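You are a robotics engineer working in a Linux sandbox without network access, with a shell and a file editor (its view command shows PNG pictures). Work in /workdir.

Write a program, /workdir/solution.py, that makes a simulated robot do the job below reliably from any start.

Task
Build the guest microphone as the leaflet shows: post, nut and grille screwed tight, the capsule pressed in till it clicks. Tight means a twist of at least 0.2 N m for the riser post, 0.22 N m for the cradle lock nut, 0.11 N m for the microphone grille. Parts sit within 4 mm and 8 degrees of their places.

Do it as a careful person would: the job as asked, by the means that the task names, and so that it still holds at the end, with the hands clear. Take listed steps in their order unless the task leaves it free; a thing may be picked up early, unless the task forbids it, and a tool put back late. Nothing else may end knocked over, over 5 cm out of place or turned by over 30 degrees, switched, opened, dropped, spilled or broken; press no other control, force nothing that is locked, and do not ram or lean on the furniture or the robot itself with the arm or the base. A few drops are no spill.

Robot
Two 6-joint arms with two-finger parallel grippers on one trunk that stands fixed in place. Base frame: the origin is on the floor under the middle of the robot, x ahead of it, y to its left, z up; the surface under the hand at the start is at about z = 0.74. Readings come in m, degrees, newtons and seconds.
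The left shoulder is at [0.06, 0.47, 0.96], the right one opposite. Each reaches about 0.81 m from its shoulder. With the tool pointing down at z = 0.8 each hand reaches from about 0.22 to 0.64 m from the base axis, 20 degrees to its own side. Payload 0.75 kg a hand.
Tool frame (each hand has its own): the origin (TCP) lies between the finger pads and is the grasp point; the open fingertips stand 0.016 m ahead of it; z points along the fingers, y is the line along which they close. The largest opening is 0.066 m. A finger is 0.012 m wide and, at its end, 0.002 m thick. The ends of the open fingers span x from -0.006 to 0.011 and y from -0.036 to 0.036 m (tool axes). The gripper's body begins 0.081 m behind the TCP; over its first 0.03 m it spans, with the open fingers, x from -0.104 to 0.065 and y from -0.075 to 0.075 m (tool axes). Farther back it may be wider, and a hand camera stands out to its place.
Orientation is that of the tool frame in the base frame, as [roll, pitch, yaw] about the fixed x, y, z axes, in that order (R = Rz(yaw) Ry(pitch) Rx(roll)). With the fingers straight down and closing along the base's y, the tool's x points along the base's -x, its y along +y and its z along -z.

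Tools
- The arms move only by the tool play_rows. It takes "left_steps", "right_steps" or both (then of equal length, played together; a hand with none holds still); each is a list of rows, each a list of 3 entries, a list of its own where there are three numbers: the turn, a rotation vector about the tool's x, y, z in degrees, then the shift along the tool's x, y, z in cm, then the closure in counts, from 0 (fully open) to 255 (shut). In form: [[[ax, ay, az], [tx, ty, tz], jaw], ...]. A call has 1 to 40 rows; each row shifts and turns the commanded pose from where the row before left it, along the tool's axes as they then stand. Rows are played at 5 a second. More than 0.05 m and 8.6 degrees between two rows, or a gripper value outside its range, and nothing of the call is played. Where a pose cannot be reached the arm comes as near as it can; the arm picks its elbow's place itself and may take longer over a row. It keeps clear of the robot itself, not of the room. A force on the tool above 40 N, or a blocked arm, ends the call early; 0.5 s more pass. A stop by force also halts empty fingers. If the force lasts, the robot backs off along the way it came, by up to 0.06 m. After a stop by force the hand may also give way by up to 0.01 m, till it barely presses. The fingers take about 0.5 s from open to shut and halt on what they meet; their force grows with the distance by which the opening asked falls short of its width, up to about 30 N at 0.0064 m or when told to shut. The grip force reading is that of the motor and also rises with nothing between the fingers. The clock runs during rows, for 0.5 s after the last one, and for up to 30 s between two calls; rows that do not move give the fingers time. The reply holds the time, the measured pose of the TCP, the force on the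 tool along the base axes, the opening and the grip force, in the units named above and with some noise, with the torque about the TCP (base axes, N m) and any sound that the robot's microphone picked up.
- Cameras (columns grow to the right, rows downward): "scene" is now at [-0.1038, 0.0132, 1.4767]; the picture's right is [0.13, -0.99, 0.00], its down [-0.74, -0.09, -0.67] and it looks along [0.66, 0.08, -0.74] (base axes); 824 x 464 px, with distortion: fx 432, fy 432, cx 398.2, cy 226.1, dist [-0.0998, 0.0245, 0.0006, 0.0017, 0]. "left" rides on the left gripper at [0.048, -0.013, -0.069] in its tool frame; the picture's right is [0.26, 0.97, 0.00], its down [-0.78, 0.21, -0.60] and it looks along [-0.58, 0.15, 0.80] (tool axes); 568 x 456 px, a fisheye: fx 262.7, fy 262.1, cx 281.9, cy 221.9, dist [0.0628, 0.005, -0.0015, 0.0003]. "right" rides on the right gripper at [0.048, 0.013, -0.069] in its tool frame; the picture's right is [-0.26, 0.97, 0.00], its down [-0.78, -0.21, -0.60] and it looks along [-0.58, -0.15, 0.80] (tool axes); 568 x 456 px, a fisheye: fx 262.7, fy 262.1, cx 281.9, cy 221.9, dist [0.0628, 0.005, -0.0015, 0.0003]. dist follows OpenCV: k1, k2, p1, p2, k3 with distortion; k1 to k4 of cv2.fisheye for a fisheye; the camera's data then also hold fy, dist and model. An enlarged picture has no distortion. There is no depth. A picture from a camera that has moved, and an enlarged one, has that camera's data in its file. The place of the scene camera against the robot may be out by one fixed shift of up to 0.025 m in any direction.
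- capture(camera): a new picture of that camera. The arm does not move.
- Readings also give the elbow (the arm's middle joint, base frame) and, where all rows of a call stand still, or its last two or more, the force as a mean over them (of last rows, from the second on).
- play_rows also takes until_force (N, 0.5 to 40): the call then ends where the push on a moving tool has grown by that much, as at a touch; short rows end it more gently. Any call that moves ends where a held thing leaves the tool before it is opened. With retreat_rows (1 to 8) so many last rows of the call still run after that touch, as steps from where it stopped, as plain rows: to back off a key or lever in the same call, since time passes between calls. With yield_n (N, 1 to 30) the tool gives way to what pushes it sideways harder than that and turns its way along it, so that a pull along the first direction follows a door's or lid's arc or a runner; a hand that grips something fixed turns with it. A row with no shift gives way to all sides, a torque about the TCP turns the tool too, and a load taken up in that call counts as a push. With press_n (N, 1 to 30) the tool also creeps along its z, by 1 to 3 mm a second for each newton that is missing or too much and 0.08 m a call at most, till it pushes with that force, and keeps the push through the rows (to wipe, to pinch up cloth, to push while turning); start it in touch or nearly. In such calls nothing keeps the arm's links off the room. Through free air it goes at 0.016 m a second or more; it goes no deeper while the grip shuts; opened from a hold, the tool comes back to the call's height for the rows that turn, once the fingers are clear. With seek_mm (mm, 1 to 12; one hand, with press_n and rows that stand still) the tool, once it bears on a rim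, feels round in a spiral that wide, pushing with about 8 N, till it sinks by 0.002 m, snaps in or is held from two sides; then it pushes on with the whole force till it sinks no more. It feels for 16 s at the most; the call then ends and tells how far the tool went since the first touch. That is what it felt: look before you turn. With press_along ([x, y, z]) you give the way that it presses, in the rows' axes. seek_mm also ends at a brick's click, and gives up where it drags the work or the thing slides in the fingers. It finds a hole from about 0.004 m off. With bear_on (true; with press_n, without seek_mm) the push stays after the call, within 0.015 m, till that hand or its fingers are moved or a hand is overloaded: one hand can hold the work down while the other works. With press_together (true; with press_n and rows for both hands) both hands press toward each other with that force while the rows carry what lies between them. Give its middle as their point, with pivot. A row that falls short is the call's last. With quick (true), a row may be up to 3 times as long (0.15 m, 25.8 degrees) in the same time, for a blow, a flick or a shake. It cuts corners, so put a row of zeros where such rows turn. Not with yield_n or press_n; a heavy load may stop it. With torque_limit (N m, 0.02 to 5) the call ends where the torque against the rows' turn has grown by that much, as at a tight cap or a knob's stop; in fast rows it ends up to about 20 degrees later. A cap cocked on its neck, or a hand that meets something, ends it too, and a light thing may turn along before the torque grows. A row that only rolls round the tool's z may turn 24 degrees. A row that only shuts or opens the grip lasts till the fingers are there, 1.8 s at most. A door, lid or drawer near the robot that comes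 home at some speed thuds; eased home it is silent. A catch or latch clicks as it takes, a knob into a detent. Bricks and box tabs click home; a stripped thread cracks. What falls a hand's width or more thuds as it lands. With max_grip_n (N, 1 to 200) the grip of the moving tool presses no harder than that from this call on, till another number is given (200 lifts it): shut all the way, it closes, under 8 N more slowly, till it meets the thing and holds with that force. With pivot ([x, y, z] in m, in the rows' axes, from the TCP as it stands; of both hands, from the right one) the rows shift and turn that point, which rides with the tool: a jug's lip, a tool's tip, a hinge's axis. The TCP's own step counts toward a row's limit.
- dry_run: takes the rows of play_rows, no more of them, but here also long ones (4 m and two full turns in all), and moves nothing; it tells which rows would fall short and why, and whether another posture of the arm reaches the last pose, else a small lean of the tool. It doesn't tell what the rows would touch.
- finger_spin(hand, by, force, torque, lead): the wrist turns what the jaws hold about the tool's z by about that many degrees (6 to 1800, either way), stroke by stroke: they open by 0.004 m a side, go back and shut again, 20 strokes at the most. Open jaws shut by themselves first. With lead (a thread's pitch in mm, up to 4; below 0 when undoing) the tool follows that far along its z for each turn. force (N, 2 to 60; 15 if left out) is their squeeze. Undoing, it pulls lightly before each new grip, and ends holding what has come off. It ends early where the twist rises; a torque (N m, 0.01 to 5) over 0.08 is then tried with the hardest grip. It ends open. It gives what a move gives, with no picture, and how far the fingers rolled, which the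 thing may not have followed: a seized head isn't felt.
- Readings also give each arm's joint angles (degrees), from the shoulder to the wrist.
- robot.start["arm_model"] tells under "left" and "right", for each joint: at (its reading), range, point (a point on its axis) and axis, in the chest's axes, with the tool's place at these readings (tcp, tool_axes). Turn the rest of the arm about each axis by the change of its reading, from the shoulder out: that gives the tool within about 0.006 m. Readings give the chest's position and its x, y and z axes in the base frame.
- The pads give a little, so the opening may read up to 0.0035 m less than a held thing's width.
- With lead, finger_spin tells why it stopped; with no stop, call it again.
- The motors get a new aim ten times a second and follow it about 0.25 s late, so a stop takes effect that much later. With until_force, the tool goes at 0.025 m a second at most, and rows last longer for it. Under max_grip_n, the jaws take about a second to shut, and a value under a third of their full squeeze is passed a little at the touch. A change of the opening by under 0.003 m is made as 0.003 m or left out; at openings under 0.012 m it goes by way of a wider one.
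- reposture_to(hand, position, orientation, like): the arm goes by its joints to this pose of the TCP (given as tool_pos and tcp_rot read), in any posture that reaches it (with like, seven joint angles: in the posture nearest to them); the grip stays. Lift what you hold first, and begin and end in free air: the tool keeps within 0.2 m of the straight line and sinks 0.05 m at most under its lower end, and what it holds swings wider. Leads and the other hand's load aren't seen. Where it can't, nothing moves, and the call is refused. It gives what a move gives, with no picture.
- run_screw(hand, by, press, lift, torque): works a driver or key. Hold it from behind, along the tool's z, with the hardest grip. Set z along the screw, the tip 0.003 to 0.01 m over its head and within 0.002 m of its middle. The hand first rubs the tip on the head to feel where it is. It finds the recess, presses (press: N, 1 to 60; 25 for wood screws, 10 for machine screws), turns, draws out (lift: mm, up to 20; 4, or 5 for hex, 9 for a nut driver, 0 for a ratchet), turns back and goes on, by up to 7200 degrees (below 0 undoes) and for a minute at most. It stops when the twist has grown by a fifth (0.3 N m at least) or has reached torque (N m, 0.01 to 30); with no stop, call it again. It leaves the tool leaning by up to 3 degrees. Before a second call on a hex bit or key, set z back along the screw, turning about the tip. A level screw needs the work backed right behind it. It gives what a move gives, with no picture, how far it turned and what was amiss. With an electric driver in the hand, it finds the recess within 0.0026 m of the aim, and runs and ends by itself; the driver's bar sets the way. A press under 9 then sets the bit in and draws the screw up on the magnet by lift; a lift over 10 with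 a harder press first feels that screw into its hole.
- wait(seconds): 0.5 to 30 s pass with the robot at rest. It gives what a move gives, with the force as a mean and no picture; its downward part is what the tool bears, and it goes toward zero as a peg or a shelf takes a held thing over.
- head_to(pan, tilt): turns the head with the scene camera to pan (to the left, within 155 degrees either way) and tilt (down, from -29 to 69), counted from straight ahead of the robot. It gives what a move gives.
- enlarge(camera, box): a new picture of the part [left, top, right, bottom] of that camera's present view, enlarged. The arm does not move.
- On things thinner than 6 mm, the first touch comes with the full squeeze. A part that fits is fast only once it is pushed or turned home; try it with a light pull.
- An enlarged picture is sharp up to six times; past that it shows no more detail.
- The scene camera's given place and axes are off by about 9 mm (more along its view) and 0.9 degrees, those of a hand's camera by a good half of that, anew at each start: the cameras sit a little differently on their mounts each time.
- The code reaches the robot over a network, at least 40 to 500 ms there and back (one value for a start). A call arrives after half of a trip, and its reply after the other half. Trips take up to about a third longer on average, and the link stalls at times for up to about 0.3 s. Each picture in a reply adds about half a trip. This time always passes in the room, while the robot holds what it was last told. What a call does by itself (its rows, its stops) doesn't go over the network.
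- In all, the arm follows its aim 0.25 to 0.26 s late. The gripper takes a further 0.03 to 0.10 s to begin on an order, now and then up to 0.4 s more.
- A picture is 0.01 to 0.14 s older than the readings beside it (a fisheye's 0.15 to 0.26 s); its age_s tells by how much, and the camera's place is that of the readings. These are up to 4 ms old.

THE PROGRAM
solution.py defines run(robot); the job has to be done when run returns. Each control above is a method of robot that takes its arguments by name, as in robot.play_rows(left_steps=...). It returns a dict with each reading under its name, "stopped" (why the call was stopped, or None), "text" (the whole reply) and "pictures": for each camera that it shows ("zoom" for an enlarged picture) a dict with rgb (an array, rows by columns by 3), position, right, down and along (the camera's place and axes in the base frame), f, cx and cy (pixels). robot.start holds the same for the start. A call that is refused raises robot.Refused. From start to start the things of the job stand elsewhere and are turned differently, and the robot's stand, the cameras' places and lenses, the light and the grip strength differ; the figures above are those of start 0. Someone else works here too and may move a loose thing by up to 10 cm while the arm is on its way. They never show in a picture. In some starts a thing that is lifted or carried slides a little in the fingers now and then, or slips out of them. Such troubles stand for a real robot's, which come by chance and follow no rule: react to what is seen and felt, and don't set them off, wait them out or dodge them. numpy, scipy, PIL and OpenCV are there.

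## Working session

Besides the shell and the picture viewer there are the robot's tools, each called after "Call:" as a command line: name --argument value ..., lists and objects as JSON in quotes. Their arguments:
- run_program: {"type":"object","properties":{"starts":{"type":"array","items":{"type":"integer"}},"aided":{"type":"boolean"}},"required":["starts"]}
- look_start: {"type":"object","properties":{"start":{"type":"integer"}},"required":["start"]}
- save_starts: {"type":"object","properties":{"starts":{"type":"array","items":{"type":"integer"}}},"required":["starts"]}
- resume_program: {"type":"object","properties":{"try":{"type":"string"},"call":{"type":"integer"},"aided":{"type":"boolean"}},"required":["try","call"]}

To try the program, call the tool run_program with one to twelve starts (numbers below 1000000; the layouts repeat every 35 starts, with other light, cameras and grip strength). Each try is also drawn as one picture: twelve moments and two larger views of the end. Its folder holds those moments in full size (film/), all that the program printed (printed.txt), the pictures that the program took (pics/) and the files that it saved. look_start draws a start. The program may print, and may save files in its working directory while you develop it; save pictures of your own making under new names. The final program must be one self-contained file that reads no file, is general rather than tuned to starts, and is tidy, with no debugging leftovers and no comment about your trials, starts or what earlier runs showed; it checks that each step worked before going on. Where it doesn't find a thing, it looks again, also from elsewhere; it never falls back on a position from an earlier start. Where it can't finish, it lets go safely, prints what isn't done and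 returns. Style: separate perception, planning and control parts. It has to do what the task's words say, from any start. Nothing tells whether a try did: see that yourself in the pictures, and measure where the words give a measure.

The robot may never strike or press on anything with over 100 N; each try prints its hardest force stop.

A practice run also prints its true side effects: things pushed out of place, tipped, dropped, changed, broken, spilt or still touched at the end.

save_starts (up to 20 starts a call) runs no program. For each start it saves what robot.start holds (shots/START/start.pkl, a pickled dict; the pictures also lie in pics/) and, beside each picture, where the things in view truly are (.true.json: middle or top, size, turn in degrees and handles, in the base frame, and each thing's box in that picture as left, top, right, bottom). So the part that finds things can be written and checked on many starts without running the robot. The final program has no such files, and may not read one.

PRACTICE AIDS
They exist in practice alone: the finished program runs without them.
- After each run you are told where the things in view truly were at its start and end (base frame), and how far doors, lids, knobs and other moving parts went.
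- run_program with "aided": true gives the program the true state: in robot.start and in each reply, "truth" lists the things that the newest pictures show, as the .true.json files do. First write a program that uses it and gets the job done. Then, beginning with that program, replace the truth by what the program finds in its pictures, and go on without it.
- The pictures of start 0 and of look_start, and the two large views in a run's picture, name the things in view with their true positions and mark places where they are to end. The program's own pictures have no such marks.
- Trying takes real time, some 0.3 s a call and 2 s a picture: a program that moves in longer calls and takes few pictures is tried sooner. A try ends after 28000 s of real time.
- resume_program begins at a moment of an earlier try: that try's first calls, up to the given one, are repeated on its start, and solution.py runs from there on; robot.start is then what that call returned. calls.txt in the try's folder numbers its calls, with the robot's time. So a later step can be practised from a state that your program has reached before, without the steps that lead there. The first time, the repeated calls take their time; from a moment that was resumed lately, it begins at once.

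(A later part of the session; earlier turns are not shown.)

```bash
cd /workdir; cat dev/src/d_vision.py dev/src/e_calibration.py dev/src/f_finder.py
```

```text
# =============================================================================
# Perception: pictures, and fitting shapes to their edges
# =============================================================================

def camera_pose(picture):
    axes = np.array([picture["right"], picture["down"], picture["along"]]).T
    return make_pose(picture["position"], Rotation.from_matrix(axes).as_matrix())


class View:
    """One picture with its lens. Pictures from one stand of a camera share a mount."""

    def __init__(self, picture, mount, board_tone=None):
        self.mount, self.rgb, self.board_tone = mount, picture["rgb"], board_tone
        self.model, self.dist = picture.get("model"), picture.get("dist")
        self.focal = np.array([picture["f"], picture.get("fy", picture["f"])])
        self.centre = np.array([picture["cx"], picture["cy"]]) - 0.5
        self.size = np.array(self.rgb.shape[1::-1])
        self.tone = cv2.GaussianBlur(self.rgb.astype(np.float32) + 25, (0, 0), 0.7)
        self.grain = float(np.median(np.linalg.norm(np.diff(np.log(self.tone[::4]), axis=1), axis=2)))
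        self.edge_maps = {}
        self.middle, corner = self.rays([self.size / 2, self.size * 0]) @ mount.pose[:3, :3]
        self.field = 1.1 * angle_between(self.middle, corner)

    def project(self, points):
        x, y, z = np.moveaxis(apply(inverse(self.mount.pose), points), -1, 0)
        k = self.dist
        if self.model == "fisheye":
            off = np.hypot(x, y) + 1e-12
            t = np.arctan2(off, z)
            scale = t * np.polyval([k[3], k[2], k[1], k[0], 1], t * t) / off
            x, y = x * scale, y * scale
        else:
            x, y = x / np.maximum(z, 1e-4), y / np.maximum(z, 1e-4)
            if self.model == "radial":
                rr = np.minimum(x * x + y * y, 4.0)
                gain = np.polyval([k[4], k[1], k[0], 1], rr)
                x, y = (x * gain + 2 * k[2] * x * y + k[3] * (rr + 2 * x * x),
                        y * gain + 2 * k[3] * x * y + k[2] * (rr + 2 * y * y))
        return np.stack([x, y], axis=-1) * self.focal + self.centre

    def rays(self, pixels):
        """Unit directions in the world through the given pixels."""
        flat = ((np.reshape(pixels, (-1, 2)) - self.centre) / self.focal).astype(float)
        if self.model == "fisheye":
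            seen = np.linalg.norm(flat, axis=1)
            t = seen.copy()
            for _ in range(8):
                t = seen / np.polyval([*self.dist[::-1], 1], t * t)
            local = np.c_[unit(flat) * np.sin(t)[:, None], np.cos(t)]
        else:
            if self.model == "radial":
                flat = cv2.undistortPoints(flat[:, None], np.eye(3), np.asarray(self.dist, float))[:, 0]
            local = unit(np.c_[flat, np.ones(len(flat))])
        return local @ self.mount.pose[:3, :3].T

    def on_plane(self, pixels, height):
        rays = self.rays(pixels)
        return self.mount.place + rays * ((height - self.mount.place[2]) / np.minimum(rays[:, 2], -1e-3))[:, None]

    def shows(self, pixels, margin=3):
        inside = ((pixels > margin) & (pixels < self.size - 1 - margin)).all(axis=-1)
        if self.model == "fisheye":
            inside &= np.linalg.norm(pixels - self.centre, axis=-1) < 1.08 * self.focal[0]
        return inside

    def may_show(self, body):
        offset = body.middle - self.mount.place
        span = np.degrees(np.arcsin(min(body.shape.radius / np.linalg.norm(offset), 1)))
        return span == 90 or angle_between(offset, self.mount.pose[:3, :3] @ self.middle) < self.field + span

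    def pixel_size(self, points):
        return np.linalg.norm(points - self.mount.place, axis=-1) / self.focal[0]

    def sample(self, image, pixels):
        return cv2.remap(image, pixels.astype(np.float32), None, cv2.INTER_LINEAR, borderMode=cv2.BORDER_REPLICATE)

    def balance(self, board):
        """Takes the colour of the board as the one that others are measured against."""
        pixels = self.project(twist_grid((0, 0.14, 0.01), (1, 0.38, 0.01))[:, :3] + board.place)
        tone = np.log(self.sample(self.tone, pixels[self.shows(pixels)][None])[0])
        self.board_tone = np.median(tone[tone[:, 1] >= np.percentile(tone[:, 1], 30)], axis=0)

    def clarity(self, strength):
        return strength ** 2 / (strength ** 2 + (0.015 + 2 * self.grain) ** 2)

    def edge_map(self, cell):
        """For eight directions, how clearly an edge across it runs through each cell of pixels."""
        if cell not in self.edge_maps:
            gx, gy = (cv2.Sobel(np.log(self.tone), cv2.CV_32F, *d, scale=0.125) for d in ((1, 0), (0, 1)))
            xx, xy, yy = (cv2.transform(a * b, np.ones((1, 3))) for a, b in ((gx, gx), (gx, gy), (gy, gy)))
            along, across = cv2.GaussianBlur(xx - yy, (0, 0), 1), cv2.GaussianBlur(2 * xy, (0, 0), 1)
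            strength = np.hypot(along, across) + 1e-9
            clear, maps = self.clarity(np.sqrt(strength) * 0.7), []
            for angle in np.arange(8) * np.pi / 4:
                match = (float(np.cos(angle)) * along + float(np.sin(angle)) * across) / strength
                wide = cv2.dilate(clear * np.maximum(match, 0) ** 2, np.ones((cell | 1, cell | 1)))
                maps.append(np.pad(cv2.GaussianBlur(wide[::cell, ::cell], (0, 0), 0.7), 1))
            self.edge_maps[cell] = np.array(maps)
        return self.edge_maps[cell]


class Outline:
    """The edge points of some bodies that a view should show."""

    def __init__(self, view, bodies, blockers, spacing):
        self.view, self.bodies = view, bodies
        eye, pieces = view.mount.place, [np.zeros((0, 11))]
        for index, body in enumerate(bodies):
            if view.may_show(body):
                pose = body.pose
                turn = pose[:3, :3].T
                step = min(spacing * view.pixel_size(body.middle), body.shape.radius / 5)
                for solid in body.shape.solids:
                    points, tangents, weights, offsets = solid.outline(apply(inverse(pose), eye), step)
                    pieces.append(np.c_[apply(pose, points), tangents @ turn, offsets @ turn, weights,
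                                        np.full(len(points), index)])
        rows = np.vstack(pieces)
        rows = rows[view.shows(view.project(rows[:, :3]))]
        for body in filter(view.may_show, dict.fromkeys([*bodies, *blockers])):
            rays = rows[:, :3] + rows[:, 6:9] - eye
            rows = rows[body.depth(eye, rays) > 1 - 0.8 * MM / np.linalg.norm(rays, axis=1)]
        self.points, self.weights, self.owner = rows[:, :3], rows[:, 9], rows[:, 10].astype(int)
        self.pixels = view.project(self.points)
        self.by_shift = np.stack([(view.project(self.points + 1e-5 * e) - self.pixels) / 1e-5 for e in np.eye(3)], 2)
        self.along = unit(np.einsum("nij,nj->ni", self.by_shift, rows[:, 3:6]))
        self.across = self.along[:, ::-1] * [1, -1]

    def flow(self, body):
        """How the pixels move with a twist of a body or a camera's mount, and of all that ride on it."""
        sign = np.array([body in each.chain() for each in self.bodies], float)[self.owner] - (body is self.view.mount)
        by_turn = np.radians(np.cross((self.points - body.place)[:, None], self.by_shift))
        return np.concatenate([self.by_shift, by_turn], axis=2) * sign[:, None, None]

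    def edges(self, reach):
        """Offsets and clarity of the clearest picture edges across each point, within reach pixels."""
        steps = np.arange(-reach - 2, reach + 3.0)
        line = self.pixels[:, None] + steps[:, None] * self.across[:, None]
        tone = sum(self.view.sample(self.view.tone, line + k * self.along[:, None]) for k in (-1.5, 0, 1.5)) / 3
        slope = np.linalg.norm(tone[:, 2:] - tone[:, :-2], axis=2) / 2
        left, middle, right = slope[:, :-2], slope[:, 1:-1], slope[:, 2:]
        peaks = np.where((middle > left) & (middle >= right), middle, 0) / tone[:, 2:-2].mean(axis=2)
        offsets = steps[2:-2] + 0.5 * (left - right) / np.minimum(left - 2 * middle + right, -1e-6)
        best = np.argsort(-peaks, axis=1)[:, :3]
        peaks = np.take_along_axis(peaks, best, 1)
        return np.take_along_axis(offsets, best, 1), self.view.clarity(peaks) * np.sqrt(peaks / (peaks[:, :1] + 1e-9))

    def slack(self):
        """How far in pixels a true edge may lie from the drawn one."""
        return np.hypot(0.6, 0.2 * MM / self.view.pixel_size(self.points))

    def support(self):
        """For each point, how well the picture bears it out (0 to 1)."""
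        if len(self.points) == 0:
            return np.zeros(0)
        slack = 1.5 * self.slack()[:, None]
        offsets, clarity = self.edges(int(np.ceil(2 * slack.max())))
        return (clarity * np.exp(-0.5 * (offsets / slack) ** 2)).max(axis=1)

    def quality(self):
        return float(self.support() @ self.weights / (self.weights.sum() + 3))

    def scan(self, body, twists, cell):
        """How well the outline would lie on picture edges after each of many twists of the body."""
        maps = self.view.edge_map(cell)
        moved = (self.pixels[..., None] + self.flow(body) @ twists.T) / cell + 1.5
        column = moved[:, 0].clip(0, maps.shape[2] - 1).astype(int)
        row = moved[:, 1].clip(0, maps.shape[1] - 1).astype(int)
        way = np.round(np.arctan2(self.across[:, 1], self.across[:, 0]) / (np.pi / 8)).astype(int) % 8
        return self.weights @ maps[way[:, None], row, column] / (self.weights.sum() + 3)


def fit(views, bodies, blockers, free, reach, spacing=5.0, priors=None):
    """Moves the free bodies and mounts till the outlines of the bodies lie on picture edges.

    free maps each to the spread of its offset about its prior, by default its present
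    offset. reach is how far the outlines may be off at first. Returns the covariance
    of each one's twist.
    """
    movers = sorted(free, key=lambda body: -len(body.chain()))
    priors = [(priors or {}).get(body, body.offset) for body in movers]
    stiffness = np.zeros((6 * len(movers),) * 2)
    for i, body in enumerate(movers):
        stiffness[6 * i:6 * i + 6, 6 * i:6 * i + 6] = information(free[body])
    normal, last = stiffness, False
    while not last:
        last = reach <= 0.6 * MM
        terms = []
        for view in views:
            outline = Outline(view, bodies, blockers, spacing)
            if len(outline.points):
                slack = outline.slack()
                width = np.maximum(slack, 0.5 * reach / view.pixel_size(outline.points)).clip(0, 25)
                offsets, clarity = outline.edges(int(np.ceil(2.2 * np.percentile(width, 90))))
                flow = np.hstack([np.einsum("ni,nij->nj", outline.across, outline.flow(body)) for body in movers])
                terms.append((flow, offsets, clarity * outline.weights[:, None], slack, width))
        if not terms:
            break
        flow, offsets, clarity, slack, width = (np.concatenate(column) for column in zip(*terms))
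        strayed = np.concatenate([twist_between(body.placed(prior), body.pose) for prior, body in zip(priors, movers)])
        twist = np.zeros(len(strayed))
        for narrowing in (1, 0.85, 0.7, 0.55, 0.45):
            scale = np.maximum(slack, width * narrowing)[:, None]
            weights = clarity * np.exp(-0.5 * ((offsets - (flow @ twist)[:, None]) / scale) ** 2)
            pick = weights.argmax(axis=1)[:, None]
            weights = (np.take_along_axis(weights, pick, 1) / (2 * scale) ** 2)
            normal = stiffness + flow.T @ (flow * weights)
            twist = np.linalg.solve(normal, flow.T @ (np.take_along_axis(offsets, pick, 1) * weights)[:, 0]
                                    - stiffness @ strayed)
        for i, body in enumerate(movers):
            body.pose = nudged(body.pose, twist[6 * i:6 * i + 6])
        reach *= 0.45
    covariance = np.linalg.inv(normal)
    return {body: covariance[6 * i:6 * i + 6, 6 * i:6 * i + 6] for i, body in enumerate(movers)}


def information(deviation):
    """The inverse covariance of a twist, from six standard deviations or from a covariance."""
    return np.diag(1 / np.maximum(deviation, 1e-6) ** 2) if np.ndim(deviation) == 1 else np.linalg.inv(deviation)


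def twist_grid(*ranges):
    """All twists from (index, limit, step) ranges of their components."""
    axes = [np.arange(-int(limit / step), int(limit / step) + 1) * step for _, limit, step in ranges]
    twists = np.zeros((np.prod([len(axis) for axis in axes]), 6))
    twists[:, [index for index, _, _ in ranges]] = np.stack(np.meshgrid(*axes), axis=-1).reshape(-1, len(axes))
    return twists


def best_apart(scores, twists, apart, count):
    """The best few twists that differ from each other by at least the given twist."""
    scores, chosen = scores.copy(), []
    while len(chosen) < count and scores.max() > 0:
        chosen.append(scores.argmax())
        scores[(abs(twists - twists[chosen[-1]]) <= apart).all(axis=1)] = 0
    return chosen



def search(views, bodies, blockers, body, deviation, tries=5, samples=6000):
    """Finds one of the bodies, or the mount, anywhere within a wide spread. Returns the quality of the fit."""
    root = np.linalg.cholesky(np.linalg.inv(information(deviation)))
    draws = np.random.default_rng(0).normal(size=(samples, 6)) @ root.T
    prior, offset, view, found = body.pose, body.offset, views[0], []
    outline = Outline(view, bodies, blockers, 10)
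    if len(outline.points) < 5:
        return 0.0
    flow = outline.flow(body).reshape(-1, 6)
    metric = 2 * flow.T @ flow / len(flow)
    cell = int(np.clip(np.sqrt(np.trace(root.T @ metric @ root)) / 6, 2, 8))
    scores = outline.scan(body, 1.4 * draws, cell)
    while len(found) < tries and scores.max() > 0:
        twist = 1.4 * draws[scores.argmax()]
        apart = 1.4 * draws - twist
        scores[((apart @ metric) * apart).sum(axis=1) < (3 * cell) ** 2] = 0
        body.pose = nudged(prior, twist)
        near = Outline(view, bodies, blockers, 10)
        body.pose = nudged(body.pose, 0.3 * draws[near.scan(body, 0.3 * draws[:samples // 3], max(2, cell // 2)).argmax()])
        reach = 2 * cell * np.median(view.pixel_size(outline.points))
        for share in (1, 0.4):
            fit(views, bodies, blockers, {body: deviation}, share * reach, 7, {body: offset})
        found.append((quality(views, bodies, blockers), body.pose))
    best, body.pose = max(found, key=lambda entry: entry[0], default=(0.0, prior))
    return best


def quality(views, bodies, blockers):
    outlines = [Outline(view, bodies, blockers, 5) for view in views]
    return sum(o.support() @ o.weights for o in outlines) / (sum(o.weights.sum() for o in outlines) + 3)


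# =============================================================================
# Perception: where a hand truly is
# =============================================================================

class Calibration:
    """How a hand truly lies against its readings, learnt from where its camera finds itself.

    The errors are the zeros of the six joints, a twist of the arm's base and a
    twist of the hand on the wrist.
    """

    SPREAD = np.r_[np.full(6, 2.0), spread(15, 0.6), spread(1.5, 0.4)]
    NOISE = np.diag(spread(0.3, 0.08) ** 2)

    def __init__(self, hand):
        self.hand, self.sightings = hand, []
        self.camera = np.eye(4)
        self.covariance = np.diag(self.SPREAD ** 2)
        self.adopt(np.zeros(18))

    def adopt(self, errors):
        self.errors = errors
        self.base = nudged(make_pose(shoulder(self.hand)), errors[6:12]) @ make_pose(-shoulder(self.hand))
        self.wrist = nudged(np.eye(4), HAND_IN_TOOL + errors[12:])

    def links(self, joints):
        forearm, tool = links(self.hand, joints + self.errors[:6])
        return self.base @ forearm, self.base @ tool @ self.wrist

    def pose(self, joints):
        return self.links(joints)[1]

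    def joints(self, pose):
        return tool_joints(self.hand, inverse(self.base) @ pose @ inverse(self.wrist)) - self.errors[:6]

    def slope(self, joints):
        """How the camera's pose changes with each error."""
        errors, before, columns = self.errors, self.pose(joints) @ self.camera, []
        for change in np.diag(0.01 * self.SPREAD):
            self.adopt(errors + change)
            columns.append(twist_between(before, self.pose(joints) @ self.camera) / change.sum())
        self.adopt(errors)
        return np.array(columns).T

    def doubt(self, joints):
        """The covariance of the camera's pose."""
        slope = self.slope(joints)
        return slope @ self.covariance @ slope.T + self.NOISE

    def learn(self, joints, camera, covariance):
        """Takes in one more sighting. Recent ones count the most, and those far off the rest hardly."""
        self.sightings.append((joints, camera, np.linalg.inv(covariance + self.NOISE), self.slope(joints)))
        del self.sightings[8:-24]
        for round_ in range(4):
            normal = np.diag(self.SPREAD ** -2)
            pull = -normal @ self.errors
            for age, (joints, camera, certainty, slope) in enumerate(reversed(self.sightings)):
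                miss = twist_between(self.pose(joints) @ self.camera, camera)
                weight = certainty / (1 + age / 3) / (1 + (round_ > 1) * miss @ certainty @ miss / 30)
                normal, pull = normal + slope.T @ weight @ slope, pull + slope.T @ weight @ miss
            self.adopt(self.errors + np.linalg.solve(normal, pull))
        self.covariance = np.linalg.inv(normal)


# =============================================================================
# Perception: finding a part that may lie anywhere
# =============================================================================

def tint_match(view, name, tone):
    """How well colours of the picture suit a part, from 0 to 1."""
    mean, deviation = TINTS[name]
    red, green, blue = np.moveaxis(np.log(tone) - view.board_tone, -1, 0)
    return np.exp(-0.5 * (((np.stack([red - green, blue - green, green], -1) - mean) / deviation) ** 2).sum(axis=-1))


def belief(views, body, blockers):
    """How well the edges and the colours of the pictures bear out a part at its pose, from 0 to 1."""
    matches = [np.zeros(1)]
    for view in views:
        eye, points = view.mount.place, apply(body.pose, body.shape.cloud)
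        points = points[view.shows(view.project(points))]
        for other in filter(view.may_show, blockers):
            if other is not body:
                points = points[other.depth(eye, points - eye) > 1]
        if len(points):
            matches.append(tint_match(view, body.name, view.sample(view.tone, view.project(points)[None])[0]))
    return quality(views, [body], blockers) * min(1, np.concatenate(matches).mean() / 0.22)


def leads(view, world, known, name, count):
    """Pixels with scores, about which edges in a part's colour run both ways and nothing known explains them."""
    cell = 4
    open_ = cv2.dilate(tint_match(view, name, view.tone[::cell, ::cell]), np.ones((3, 3)))
    unknown = np.ones_like(open_)
    for body in filter(view.may_show, known):
        for solid in body.shape.solids if body.name not in ("board", "foot") else ():
            hull = cv2.convexHull((view.project(apply(body.pose, solid.corners())) / cell).round().astype(np.int32))
            cv2.fillConvexPoly(unknown, hull, 0.7 if body.name in FIXTURES else 0.3)
    for pixel in Outline(view, known, [], cell).pixels:
        cv2.circle(unknown, (pixel / cell).round().astype(int).tolist(), 1, 0, -1)
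    open_ *= unknown
    pixels = cell * np.indices(open_.shape)[::-1].reshape(2, -1).T
    places = view.on_plane(pixels, BOARD_Z + 0.02)
    outside = world.outside(places).clip(0)
    size = 0.55 * SHAPES[name].radius / np.median(view.pixel_size(places))
    edges = np.array([cv2.GaussianBlur(way[1:-1, 1:-1] * open_, (0, 0), size / cell) for way in view.edge_map(cell)])
    scores = np.sqrt(edges[:4] * edges[4:]).mean(axis=0).ravel() / (1 + (outside / 0.06) ** 2)
    scores *= (scores > 0.004) & (outside < 0.25)
    return [(scores[k], pixels[k]) for k in best_apart(scores, pixels, 2.2 * size, count)]


def guesses(view, name, pixel, rest):
    """The likeliest poses, with scores, of a part that rests in a certain way about a pixel."""
    shape = SHAPES[name]
    size = float(view.pixel_size(view.on_plane(pixel, BOARD_Z))[0])
    cell = int(np.clip(2.5 * MM / size, 3, 7))
    twists = twist_grid(*((axis, shape.radius + 2 * MM, 0.8 * cell * size) for axis in (0, 1)))
    period = PERIODS.get(name, 0) if abs(rest[2, 2]) > 0.99 else 360
    height = apply(rest, shape.middle)[2]
    place, found = view.on_plane(pixel, BOARD_Z + height)[0] - height * UP, []
    for yaw in np.linspace(0, period, int(np.radians(period) * shape.radius / (8 * MM)) + 1, endpoint=False):
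        body = Body(name, shape, make_pose(place, rot_z(yaw)) @ rest)
        scores = Outline(view, [body], [], 2 * cell).scan(body, twists, cell)
        found.append((scores.max(), nudged(body.pose, twists[scores.argmax()])))
    return sorted(found, key=lambda guess: -guess[0])


def rest_on_ground(world, body, eye):
    """Slides a part along the line of sight till it bears on the table, the board or the foot."""
    ray, cloud = body.middle - eye, apply(body.pose, body.shape.cloud)
    for level in (TABLE_Z, BOARD_Z, FOOT_Z):
        shift = ray * (level - apply(body.pose, body.shape.corners)[:, 2].min()) / min(ray[2], -1e-3)
        ground = np.where(world.over_foot(cloud + shift), FOOT_Z, world.ground(cloud + shift, -3 * MM))
        if (ground - (cloud + shift)[:, 2]).max() < 4 * MM:
            break
    body.pose = shifted(body.pose, shift)


def match_part(view, world, known, name, pixel, tries):
    """The belief in a part that is placed where it best explains the picture about a pixel, and its pose."""
    by_rest = [guesses(view, name, pixel, rest) for rest in resting_poses(name)]
    options = sorted(itertools.chain(*by_rest), key=lambda guess: -guess[0])
    blockers, results = [body for body in known if body.name != "board"], []
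    flat, any_way = spread([4, 4, 0.1], [0.1, 0.1, 6]), spread([5, 5, 0.5], [15, 15, 6])
    for (_, pose), deviation in [*((guess, flat) for guess in options[:tries]), (by_rest[0][0], flat),
                                 (by_rest[0][0], any_way), (options[0], any_way)]:
        body = Body(name, SHAPES[name], pose)
        rest_on_ground(world, body, view.mount.place)
        if deviation is flat or abs(world.outside(body.middle)) < body.shape.radius:
            search([view], [body], blockers, body, deviation, 1 if deviation is flat else 3, 1500)
            rest_on_ground(world, body, view.mount.place)
            fit([view], [body], blockers, {body: deviation / 3}, MM)
            share = view.shows(view.project(apply(body.pose, body.shape.corners))).mean() * world.likelihood(body)
            results.append((share * belief([view], body, blockers), body.pose))
    return max(results, key=lambda result: result[0])


def find_part(views, world, known, name, tries=6):
    """The belief in the likeliest pose of a part in any of the views, and that pose."""
    best = 0.0, None
    options = [(score, view, pixel) for view in views for score, pixel in leads(view, world, known, name, tries)]
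    for _, view, pixel in sorted(options, key=lambda option: -option[0])[:tries]:
        best = max(best, match_part(view, world, known, name, pixel, 3), key=lambda result: result[0])
        if best[0] > 0.7:
            break
    return best
```

```bash
cd /workdir; cat dev/src/g_sight.py dev/src/h_paths.py dev/src/i_grasps.py dev/src/j_postures.py
```

```text
# =============================================================================
# Perception: the cameras
# =============================================================================

SURE, LIKELY = 0.62, 0.47


class Sight:
    """Takes pictures and keeps the world, the cameras' stands and the arms' calibrations true to them."""

    def __init__(self, link):
        self.link, self.arms = link, link.arms
        self.world = self.overview = None
        self.wholes = {}

    def blockers(self):
        return self.world.others("board") + [body for arm in self.arms.values() for body in arm.bodies()]

    def capture(self, camera):
        return self.link.call("capture", camera=camera)["pictures"][camera]

    def enlarged(self, camera, whole, point, radius):
        """An enlarged view of a ball about a point."""
        aspect = whole.size / whole.size.min() if camera == "scene" else np.ones(2)
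        half = np.clip(radius / whole.pixel_size(point), whole.size.min() / 12, whole.size.min() / 2.2) * aspect
        middle = np.clip(whole.project(point), half, whole.size - half)
        box = np.r_[middle - half, middle + half].round().astype(int).tolist()
        return View(self.link.call("enlarge", camera=camera, box=box)["pictures"]["zoom"], whole.mount, whole.board_tone)

    def from_head(self, point, radius):
        return self.enlarged("scene", self.overview, point, radius)

    def from_hand(self, arm):
        return View(self.capture(arm.hand), arm.eye, self.wholes[arm.hand].board_tone)

    def halves(self):
        """Two views from the head that cover the board and the table about it."""
        return [self.from_head(self.world["board"].place + [0.015, y, 0.01], 0.21) for y in (0.22, -0.22)]

    def find_board(self):
        """Pins the world to the board, and finds the true stand of the scene camera in it."""
        picture = self.capture("scene")
        head = Body("scene camera", None, camera_pose(picture))
        self.overview = View(picture, head)
        middle = np.array([0.46, 0.03, BOARD_Z])
        best = search([self.overview], World(middle).others(), [], head, spread([45, 45, 12], 0.7), 12)
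        shift = (picture["position"] - head.place) * [1, 1, 0]
        self.world, head.pose = World(middle + shift), shifted(head.pose, shift)
        if best < LIKELY:
            raise Trouble("the parts board is not seen")
        self.overview.balance(self.world["board"])
        views = self.halves()
        fit([*views, self.overview], self.world.others(), [], {head: spread(10, 1)}, 3 * MM)
        return views

    def find_camera(self, arm):
        """Measures where a camera sits on its hand, from the edges of the open fingers."""
        picture = self.capture(arm.hand)
        nominal = inverse(nudged(np.eye(4), HAND_IN_TOOL)) @ inverse(arm.tool) @ camera_pose(picture)
        whole = View(picture, Body("camera", None, nominal))
        views = [whole, self.enlarged(arm.hand, whole, np.array([0, 0, -0.005]), 0.05)]
        best = search(views, finger_bodies(np.eye(4), arm.gap), [], whole.mount, spread(4, 0.4))
        arm.model.camera = whole.mount.pose
        arm.update()
        self.wholes[arm.hand] = View(picture, arm.eye)
        self.wholes[arm.hand].balance(self.world["board"])
        return best

    def survey(self, names, views, level=LIKELY):
        """Looks for things anywhere in some views, and from the head more closely where it sees one."""
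        for name in names:
            known = [self.world["board"], *self.blockers()]
            best, pose = find_part(views, self.world, known, name)
            if best > 0.3 and views[0].mount is self.overview.mount:
                middle = apply(pose, SHAPES[name].middle)
                view = self.from_head(middle, max(0.07, SHAPES[name].radius))
                best, pose = match_part(view, self.world, known, name, view.project(middle), 5)
            if best > level:
                self.world.put(name, pose)

    def locate(self, arm):
        """Learns from a picture where an arm's camera stands. Returns the view, or None if it is not made out."""
        view = self.from_hand(arm)
        doubt, expected = 4 * arm.model.doubt(arm.joints), arm.eye.pose
        landmarks, blockers = [body for body in self.world.others() if body is not arm.held], self.blockers()
        reach = np.sqrt(doubt[:3, :3].trace() + doubt[3:, 3:].trace() * np.radians(0.2) ** 2)
        if reach > 6 * MM:
            search([view], landmarks, blockers, arm.eye, doubt / 3)
        spreads = fit([view], landmarks, blockers, {arm.eye: doubt}, np.clip(reach, 2 * MM, 4 * MM),
                      priors={arm.eye: expected})
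        made_out = quality([view], landmarks, blockers) > 0.4
        view.mount = Body("camera", None, arm.eye.pose)
        if made_out:
            arm.model.learn(arm.joints, arm.eye.pose, spreads[arm.eye])
        arm.update()
        return view if made_out else None

    def examine(self, arm, body, near, wide, watched=True, elsewhere=()):
        """Measures a thing and the microphone, with an arm's camera and, if watched, that of the other one.

        The thing should lie within the spread near; else it is sought within the
        spread wide, also about the poses elsewhere. Returns the belief in what is found.
        """
        views, eyes = [self.from_hand(arm)], [arm]
        for other in self.arms.values():
            whole = self.wholes[other.hand]
            if watched and other is not arm and whole.shows(whole.project(body.middle), 20):
                views.insert(0, self.enlarged(other.hand, whole, body.middle - 0.012 * UP, body.shape.radius + 0.035))
                eyes.append(other)
        bodies, blockers = self.world.others(), self.blockers()
        free = {**{each.eye: 4 * each.model.doubt(each.joints) for each in eyes}, **self.world.play(), body: near}
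        priors = {each: each.offset if each is body else self.world.nominal(each) for each in free}
        spreads = fit(views, bodies, blockers, free, 3 * MM, priors=priors)
        doubtful = [(each, deviation) for each, deviation in {**self.far_play(), body: wide}.items()
                    if self.is_doubtful(views, each, SURE if each is body else LIKELY)]
        for each, deviation in doubtful:
            self.seek(views, each, deviation, [priors[each], *(elsewhere if each is body else ())])
            priors[each] = each.offset
        if doubtful:
            spreads = fit(views, bodies, blockers, free, 1.5 * MM, priors=priors)
        best = belief(views, body, blockers)
        if quality(views[-1:], bodies, blockers) > 0.45:
            arm.model.learn(arm.joints, arm.eye.pose, spreads[arm.eye])
        for each in eyes:
            each.update(keep_load=True)
        return best

    def far_play(self):
        """How far a knock may have moved the foot and the cradle."""
        play = {"foot": spread([7, 7, 0.01], 0.001), "cradle": spread(0.01, [0.01, 0.01, 10])}
        return {body: play[body.name] for body in self.world.play() if body.name in play}

    def is_doubtful(self, views, body, level):
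        """Whether any view that shows a fair share of a thing fails to bear it out."""
        outlines = [Outline(view, [body], self.blockers(), 5) for view in views]
        return any(outline.weights.sum() > 15 and outline.quality() < level for outline in outlines)

    def seek(self, views, body, deviation, priors):
        """Searches each view for a thing about some offsets, and leaves it where they all bear it out best."""
        bodies, blockers = [each for each in self.world.others() if body in each.chain()], self.blockers()
        found = [(quality(views, bodies, blockers) + 0.04, body.offset)]
        for prior, first in itertools.product(priors, range(len(views))):
            body.offset = prior
            found.append((search(views[first:] + views[:first], bodies, blockers, body, deviation, 4), body.offset))
        body.offset = max(found, key=lambda entry: entry[0])[1]


# =============================================================================
# Planning: clearance and paths
# =============================================================================

class Room:
    """The obstacles of one arm, as clouds of points."""

    def __init__(self, world, arm, bodies):
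        self.world, self.arm = world, arm
        bodies = [body for body in bodies if body.name != "board"]
        self.clouds = [apply(body.pose, body.shape.cloud) for body in bodies]
        self.clouds = [cloud[cloud[:, 2] > min(BOARD_Z, cloud[:, 2].max()) - MM] for cloud in self.clouds]
        self.middles = np.array([body.middle for body in bodies])
        self.radii = np.array([body.shape.radius for body in bodies])

    def gap_to(self, shape, pose, enough):
        """The clearance of a shape from the things, the surfaces and the bounds of the work space."""
        corners = apply(pose, shape.corners)
        x, y, z = (corners - self.world["board"].place).T
        plate = np.maximum(corners[:, 0] - 0.19, corners[:, 2] - 0.87)
        clutter = np.maximum(np.maximum(y + 0.50, 0.02 - x), z - 0.08)
        least = min(enough, (corners[:, 2] - self.world.ground(corners, 8 * MM)).min() + 1.5 * MM,
                    0.61 - y.max(), 0.27 - x.max(), plate.min(), clutter.min())
        local = inverse(pose)
        near = np.flatnonzero(shape.distance(apply(local, self.middles)) - self.radii < least)
        if len(near):
            least = min(least, shape.distance(apply(local, np.vstack([self.clouds[k] for k in near]))).min())
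        return least

    def clearance(self, joints, gap, enough=0.03, load=None):
        """The least clearance of the arm, counting the bulky links as larger than they are."""
        forearm, pose = self.arm.model.links(joints)
        least = self.gap_to(PALMS[self.arm.hand], pose, enough + 4 * MM) - 4 * MM
        pieces = [(body.shape, body.pose, 0) for body in finger_bodies(pose, gap)] + [(FOREARM, forearm, 10 * MM)]
        if load is not None:
            pieces.append((load.shape, pose @ load.pose, 0))
        for shape, at, extra in pieces:
            if least > 0:
                least = self.gap_to(shape, at, least + extra) - extra
        return least

    def route(self, start, end, gap, load=None):
        """A path in the joints from start to end, over whatever stands between."""
        wanted = 0.03
        ends = [max(self.clearance(joints, gap, wanted, load), 0) for joints in (start, end)]
        options = []
        for first, last in sorted(itertools.product((0, 5, 10, 16, 24, 34), repeat=2), key=sum):
            path = [start, start - [0, first, 0, 0, 0, 0], end - [0, last, 0, 0, 0, 0], end]
            worst = 0.0
            for joints in densely(path):
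                place = self.arm.model.pose(joints)[:3, 3]
                need = min(wanted, *(0.8 * free + 0.3 * np.linalg.norm(place - self.arm.model.pose(at)[:3, 3])
                                     for free, at in zip(ends, (start, end))))
                worst = min(worst, self.clearance(joints, gap, need, load) - need)
                if worst < -wanted:
                    break
            if worst > -0.5 * MM:
                return path[1:]
            options.append((worst, path[1:]))
        worst, path = max(options, key=lambda option: option[0])
        if worst < -0.6 * wanted:
            raise Trouble(f"the {self.arm.hand} arm finds no clear way")
        return path


def densely(path):
    weights = np.array([1, 1, 1, 0.4, 0.5, 0.3])
    for a, b in zip(path, path[1:]):
        yield from np.linspace(a, b, int(abs((b - a) * weights).max() / 2) + 2)[1:]


# =============================================================================
# Planning: grasps and regrasps
# =============================================================================

HOVER = 0.035
LEANS = range(-155, 156, 10)


class Grasp:
    """One way to hold a part at a stand: the hand's pose in the part's frame, its opening and its cost."""

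    def __init__(self, stand, arm, grip, pose, opening, cost):
        self.stand, self.arm, self.grip, self.pose, self.opening, self.cost = stand, arm, grip, pose, opening, cost


class Stand:
    """A pose of a part, which the hand comes down to from rise above, and the grasps that it allows."""

    def __init__(self, rooms, name, pose, rise=HOVER, cost=0.0, final=False):
        self.rooms, self.name, self.pose, self.rise, self.cost, self.final = rooms, name, pose, rise, cost, final
        self.known = {}

    def grasp(self, hand, kind):
        """The cheapest grasp of a kind, or None."""
        if (hand, kind) not in self.known:
            self.known[hand, kind] = self.best_grasp(self.rooms[hand], *kind)
        return self.known[hand, kind]

    def best_grasp(self, room, grip, rank, lean, headings):
        if self.final and grip.makeshift:
            return None
        options = []
        for heading in headings:
            pose = grasp_pose(grip, rank, lean, heading)
            hand = self.pose @ pose
            if hand[2, 2] < -0.15 and abs(hand[2, 1]) < 0.4:
                stops = reachable(room.arm, hand, self.rise)
                if stops:
                    margin = min(joint_margin(joints) for joints in stops)
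                    options.append((6 / (margin + 2) + 6 * hand[2, 1] ** 2 + 0.15 * rank + 0.5 * grip.makeshift,
                                    stops, pose))
        best = None
        for cost, stops, pose in sorted(options, key=lambda option: option[0]):
            if best and best.cost < cost + 0.35:
                break
            for spare, extra in ((11 * MM, 0), (6 * MM, 1)):
                opening, clearance = min(grip.width + spare, FULL_GAP), 0.015
                for joints in stops:
                    if clearance > 2 * MM:
                        clearance = room.clearance(joints, opening, clearance)
                if clearance > 2 * MM:
                    total = cost + extra + 4 * MM / clearance
                    if not best or total < best.cost:
                        best = Grasp(self, room.arm, grip, pose, opening, total)
                if clearance > 2 * MM or clearance < -3 * MM:
                    break
        return best


@cache
def grasp_pose(grip, rank, lean, heading):
    return leaning([grip.x, 0, grip.heights[rank]], heading, lean) @ make_pose(-GRIP_POINT)


def grasp_kinds(grips, symmetric):
    """The grasps of a part, grouped into those that its symmetry makes alike."""
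    return [(grip, rank, lean, headings) for grip in grips for rank in range(len(grip.heights)) for lean in LEANS
            for headings in ([grip.headings] if symmetric else [(each,) for each in grip.headings])]


def reachable(arm, pose, rise):
    """The joint angles at a pose and above it, if the arm can come straight down to it."""
    stops = []
    for share in (0, 1, 0.4):
        stops.append(arm.model.joints(shifted(pose, share * rise * UP)))
        if joint_margin(stops[-1]) < 2 or abs(stops[-1] - stops[0]).max() > 50:
            return None
    return stops


def free_spots(world, name, hand, count):
    """Places on the board with room about them, at an easy reach of a hand."""
    grid = twist_grid((0, 0.11, 0.015), (1, 0.35, 0.015))[:, :3] + world["board"].place
    cloud = np.vstack([apply(body.pose, body.shape.cloud[::3]) for body in world.others("board", name)])
    room = cKDTree(cloud[:, :2]).query(grid[:, :2])[0] - SHAPES[name].radius
    reach = np.linalg.norm((grid - shoulder(hand))[:, :2], axis=1)
    scores = np.where(room > 8 * MM, 1 + np.minimum(room, 0.05) / 0.05 - ((reach - 0.43) / 0.2) ** 2, 0)
    return grid[best_apart(scores, grid, 0.07, count)]


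def side_stands(world, rooms, name):
    """Stands at which a part may be set down to take it anew."""
    stands = []
    for hand in SIDES:
        for spot in free_spots(world, name, hand, 2):
            for rest in resting_poses(name):
                upright, lying = rest[2, 2] > 0.99, abs(rest[2, 2]) < 0.5
                yaws = range(0, 360, 60) if lying or name == "cradle" else (0, 45) if name == "flag" else (0,)
                for yaw in yaws if upright or lying else ():
                    pose = make_pose(spot, rot_z(azimuth(spot - shoulder(hand)) + yaw)) @ rest
                    stands.append(Stand({hand: rooms[hand]} if lying else rooms, name, pose, cost=2.0 + 0.5 * lying))
    return stands


def plan_move(start, goals, sides):
    """The first move of the cheapest way from a stand to one of the goals: the grasps at its two ends."""
    kinds, order = grasp_kinds(GRIPS[start.name], start.name != "cradle"), itertools.count()
    queue, done = [(0.0, next(order), 0.0, start, None, None)], set()
    while queue:
        _, _, spent, stand, target, first = heapq.heappop(queue)
        if target is None:
            if stand.final:
                return first
            if stand not in done:
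                done.add(stand)
                for target in (*goals, *sides):
                    ahead = spent + target.cost + (1 if target.final else 2.5)
                    heapq.heappush(queue, (ahead, next(order), spent, stand, target, first))
        elif target not in done:
            move = cheapest_move(stand, target, kinds)
            if move:
                spent += move[0].cost + move[1].cost + target.cost
                heapq.heappush(queue, (spent + 1.5 * (not target.final), next(order), spent, target, None, first or move))
    return None


def cheapest_move(source, target, kinds):
    """The cheapest grasp that two stands share, as it is at each."""
    lead = target if target.final else source
    best, least = None, np.inf
    options = [(lead.grasp(hand, kind), hand, kind) for hand in SIDES if hand in source.rooms and hand in target.rooms
               for kind in kinds]
    for grasp, hand, kind in sorted((option for option in options if option[0]), key=lambda option: option[0].cost):
        if grasp.cost + 0.7 > least:
            break
        move = source.grasp(hand, kind), target.grasp(hand, kind)
        if all(move) and move[0].cost + move[1].cost < least:
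            best, least = move, move[0].cost + move[1].cost
    return best


def aligned(arm, hand, goal):
    """The hand pose near a planned one that brings what the arm holds to a goal."""
    part, name = hand @ arm.in_hand, arm.held.name
    rotation = rot_between(part[:3, 2], goal[:3, 2])
    if name in PERIODS:
        turn = wrap(azimuth(goal[:3, :3].T @ rotation @ part[:3, 0]), PERIODS[name])
        rotation = rot_vec(-turn * goal[:3, 2]) @ rotation
    return shifted(turned(hand, rotation, part[:3, 3]), goal[:3, 3] - part[:3, 3])


# =============================================================================
# Planning: postures for watching, turning, holding and pressing
# =============================================================================

FINGERTIP = np.array([4 * MM, 0, 15.5 * MM])


def park_joints(arm):
    """Where an arm hides nothing from the head."""
    return arm.model.joints(leaning([0.30, 0.42 * SIDES[arm.hand], 1.07], 0, 0))


def watch_joints(arm, world):
    """Where an idle arm waits: off to its side, with its camera on the microphone."""
    heading = -50 * SIDES[arm.hand]
    return arm.model.joints(leaning(world["foot"].place + rot_z(heading) @ [-0.30, 0, 0.23], heading, 40))


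def vantages(arm):
    """Joint angles at which a hand's camera sees its side of the board in various ways."""
    side = SIDES[arm.hand]
    for x, y, turn, lean, roll in ((0.40, 0.20, 0, 0, 0), (0.47, 0.10, 0, 30, 0), (0.38, 0.26, 0, 0, 70),
                                   (0.45, 0.08, -30, 40, 0), (0.50, 0.18, 30, 35, 0), (0.42, 0.16, 0, 10, -60),
                                   (0.50, 0.40, 0, 15, 0)):
        place = np.array([x, side * y, 0.95])
        yield arm.model.joints(leaning(place, azimuth(place - shoulder(arm.hand)) + side * turn, lean, roll))


def way_out(room, pose, gap):
    """The pose to which an open hand best backs off from a grasp."""
    options = []
    for back, rise in ((45, 15), (45, 0), (25, 35), (0, 50), (30, 0)):
        shift = (rise * UP - back * pose[:3, 2]) * MM
        path = [room.arm.model.joints(shifted(pose, share * shift)) for share in (0.15, 0.35, 0.65, 1)]
        least = min(room.clearance(joints, gap, 2 * MM) for joints in path)
        feasible = min(map(joint_margin, path)) > 0 and abs(path[-1] - path[0]).max() < 50
        options.append((least - (not feasible), -len(options), shifted(pose, shift)))
    return max(options, key=lambda option: option[:2])[2]


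class Orbit:
    """The headings, from first to last clockwise, over which a leaning hand can turn an upright part."""

    def __init__(self, arm, lean, first, last):
        self.arm, self.lean, self.first, self.last = arm, lean, first, last

    @property
    def span(self):
        return self.first - self.last

    def pose(self, point, heading):
        return leaning(point, heading, self.lean) @ make_pose(-GRIP_POINT)

    def arc(self, point, start, end):
        headings = np.linspace(start, end, int(abs(end - start) / 5) + 2)[1:]
        return [self.arm.model.joints(self.pose(point, heading)) for heading in headings]


def plan_orbit(rooms, points, opening, leans, span, least=2.5 * MM):
    """The orbit about some points of an axis at the first lean that allows the span, else the widest one."""
    best = None
    for lean, room in itertools.product(leans, rooms):
        arm, run, last = room.arm, [], None
        for heading in azimuth(points[0] - shoulder(arm.hand)) + np.arange(100, -101, -5):
            stops = [arm.model.joints(Orbit(arm, lean, 0, 0).pose(point, heading)) for point in points]
            free = all(joint_margin(joints) > 3 and room.clearance(joints, opening, 2 * least) > least for joints in stops)
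            run = [] if not free else run + [heading] if run and abs(stops[0] - last).max() < 18 else [heading]
            last = stops[0]
            if run and (best is None or run[0] - run[-1] > best.span):
                best = Orbit(arm, lean, run[0], run[-1])
        if best and best.span >= span:
            spare = (best.span - span) / 2
            return Orbit(arm, lean, best.first - spare, best.last + spare)
    if best is None or best.span < 20:
        raise Trouble("no hand has room to turn the part")
    return best


def plan_press(rooms, point, gap):
    """The arm and the hand pose with which the fingertips, a gap apart, best press down about a point."""
    options = []
    for room, lean, turn in itertools.product(rooms, range(0, 71, 5), (0, 15, -15, 30, -30)):
        pose = leaning(point, azimuth(point - shoulder(room.arm.hand)) + turn, lean) @ make_pose(-FINGERTIP)
        stops = reachable(room.arm, pose, HOVER)
        if stops and room.clearance(stops[0], gap, 4 * MM) > 0.5 * MM:
            options.append((lean / 30 + abs(turn) / 20 + 6 / (min(map(joint_margin, stops)) + 2), room.arm, pose))
    if not options:
        raise Trouble("no hand has room to press on the part")
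    return min(options, key=lambda option: option[0])[1:]
```

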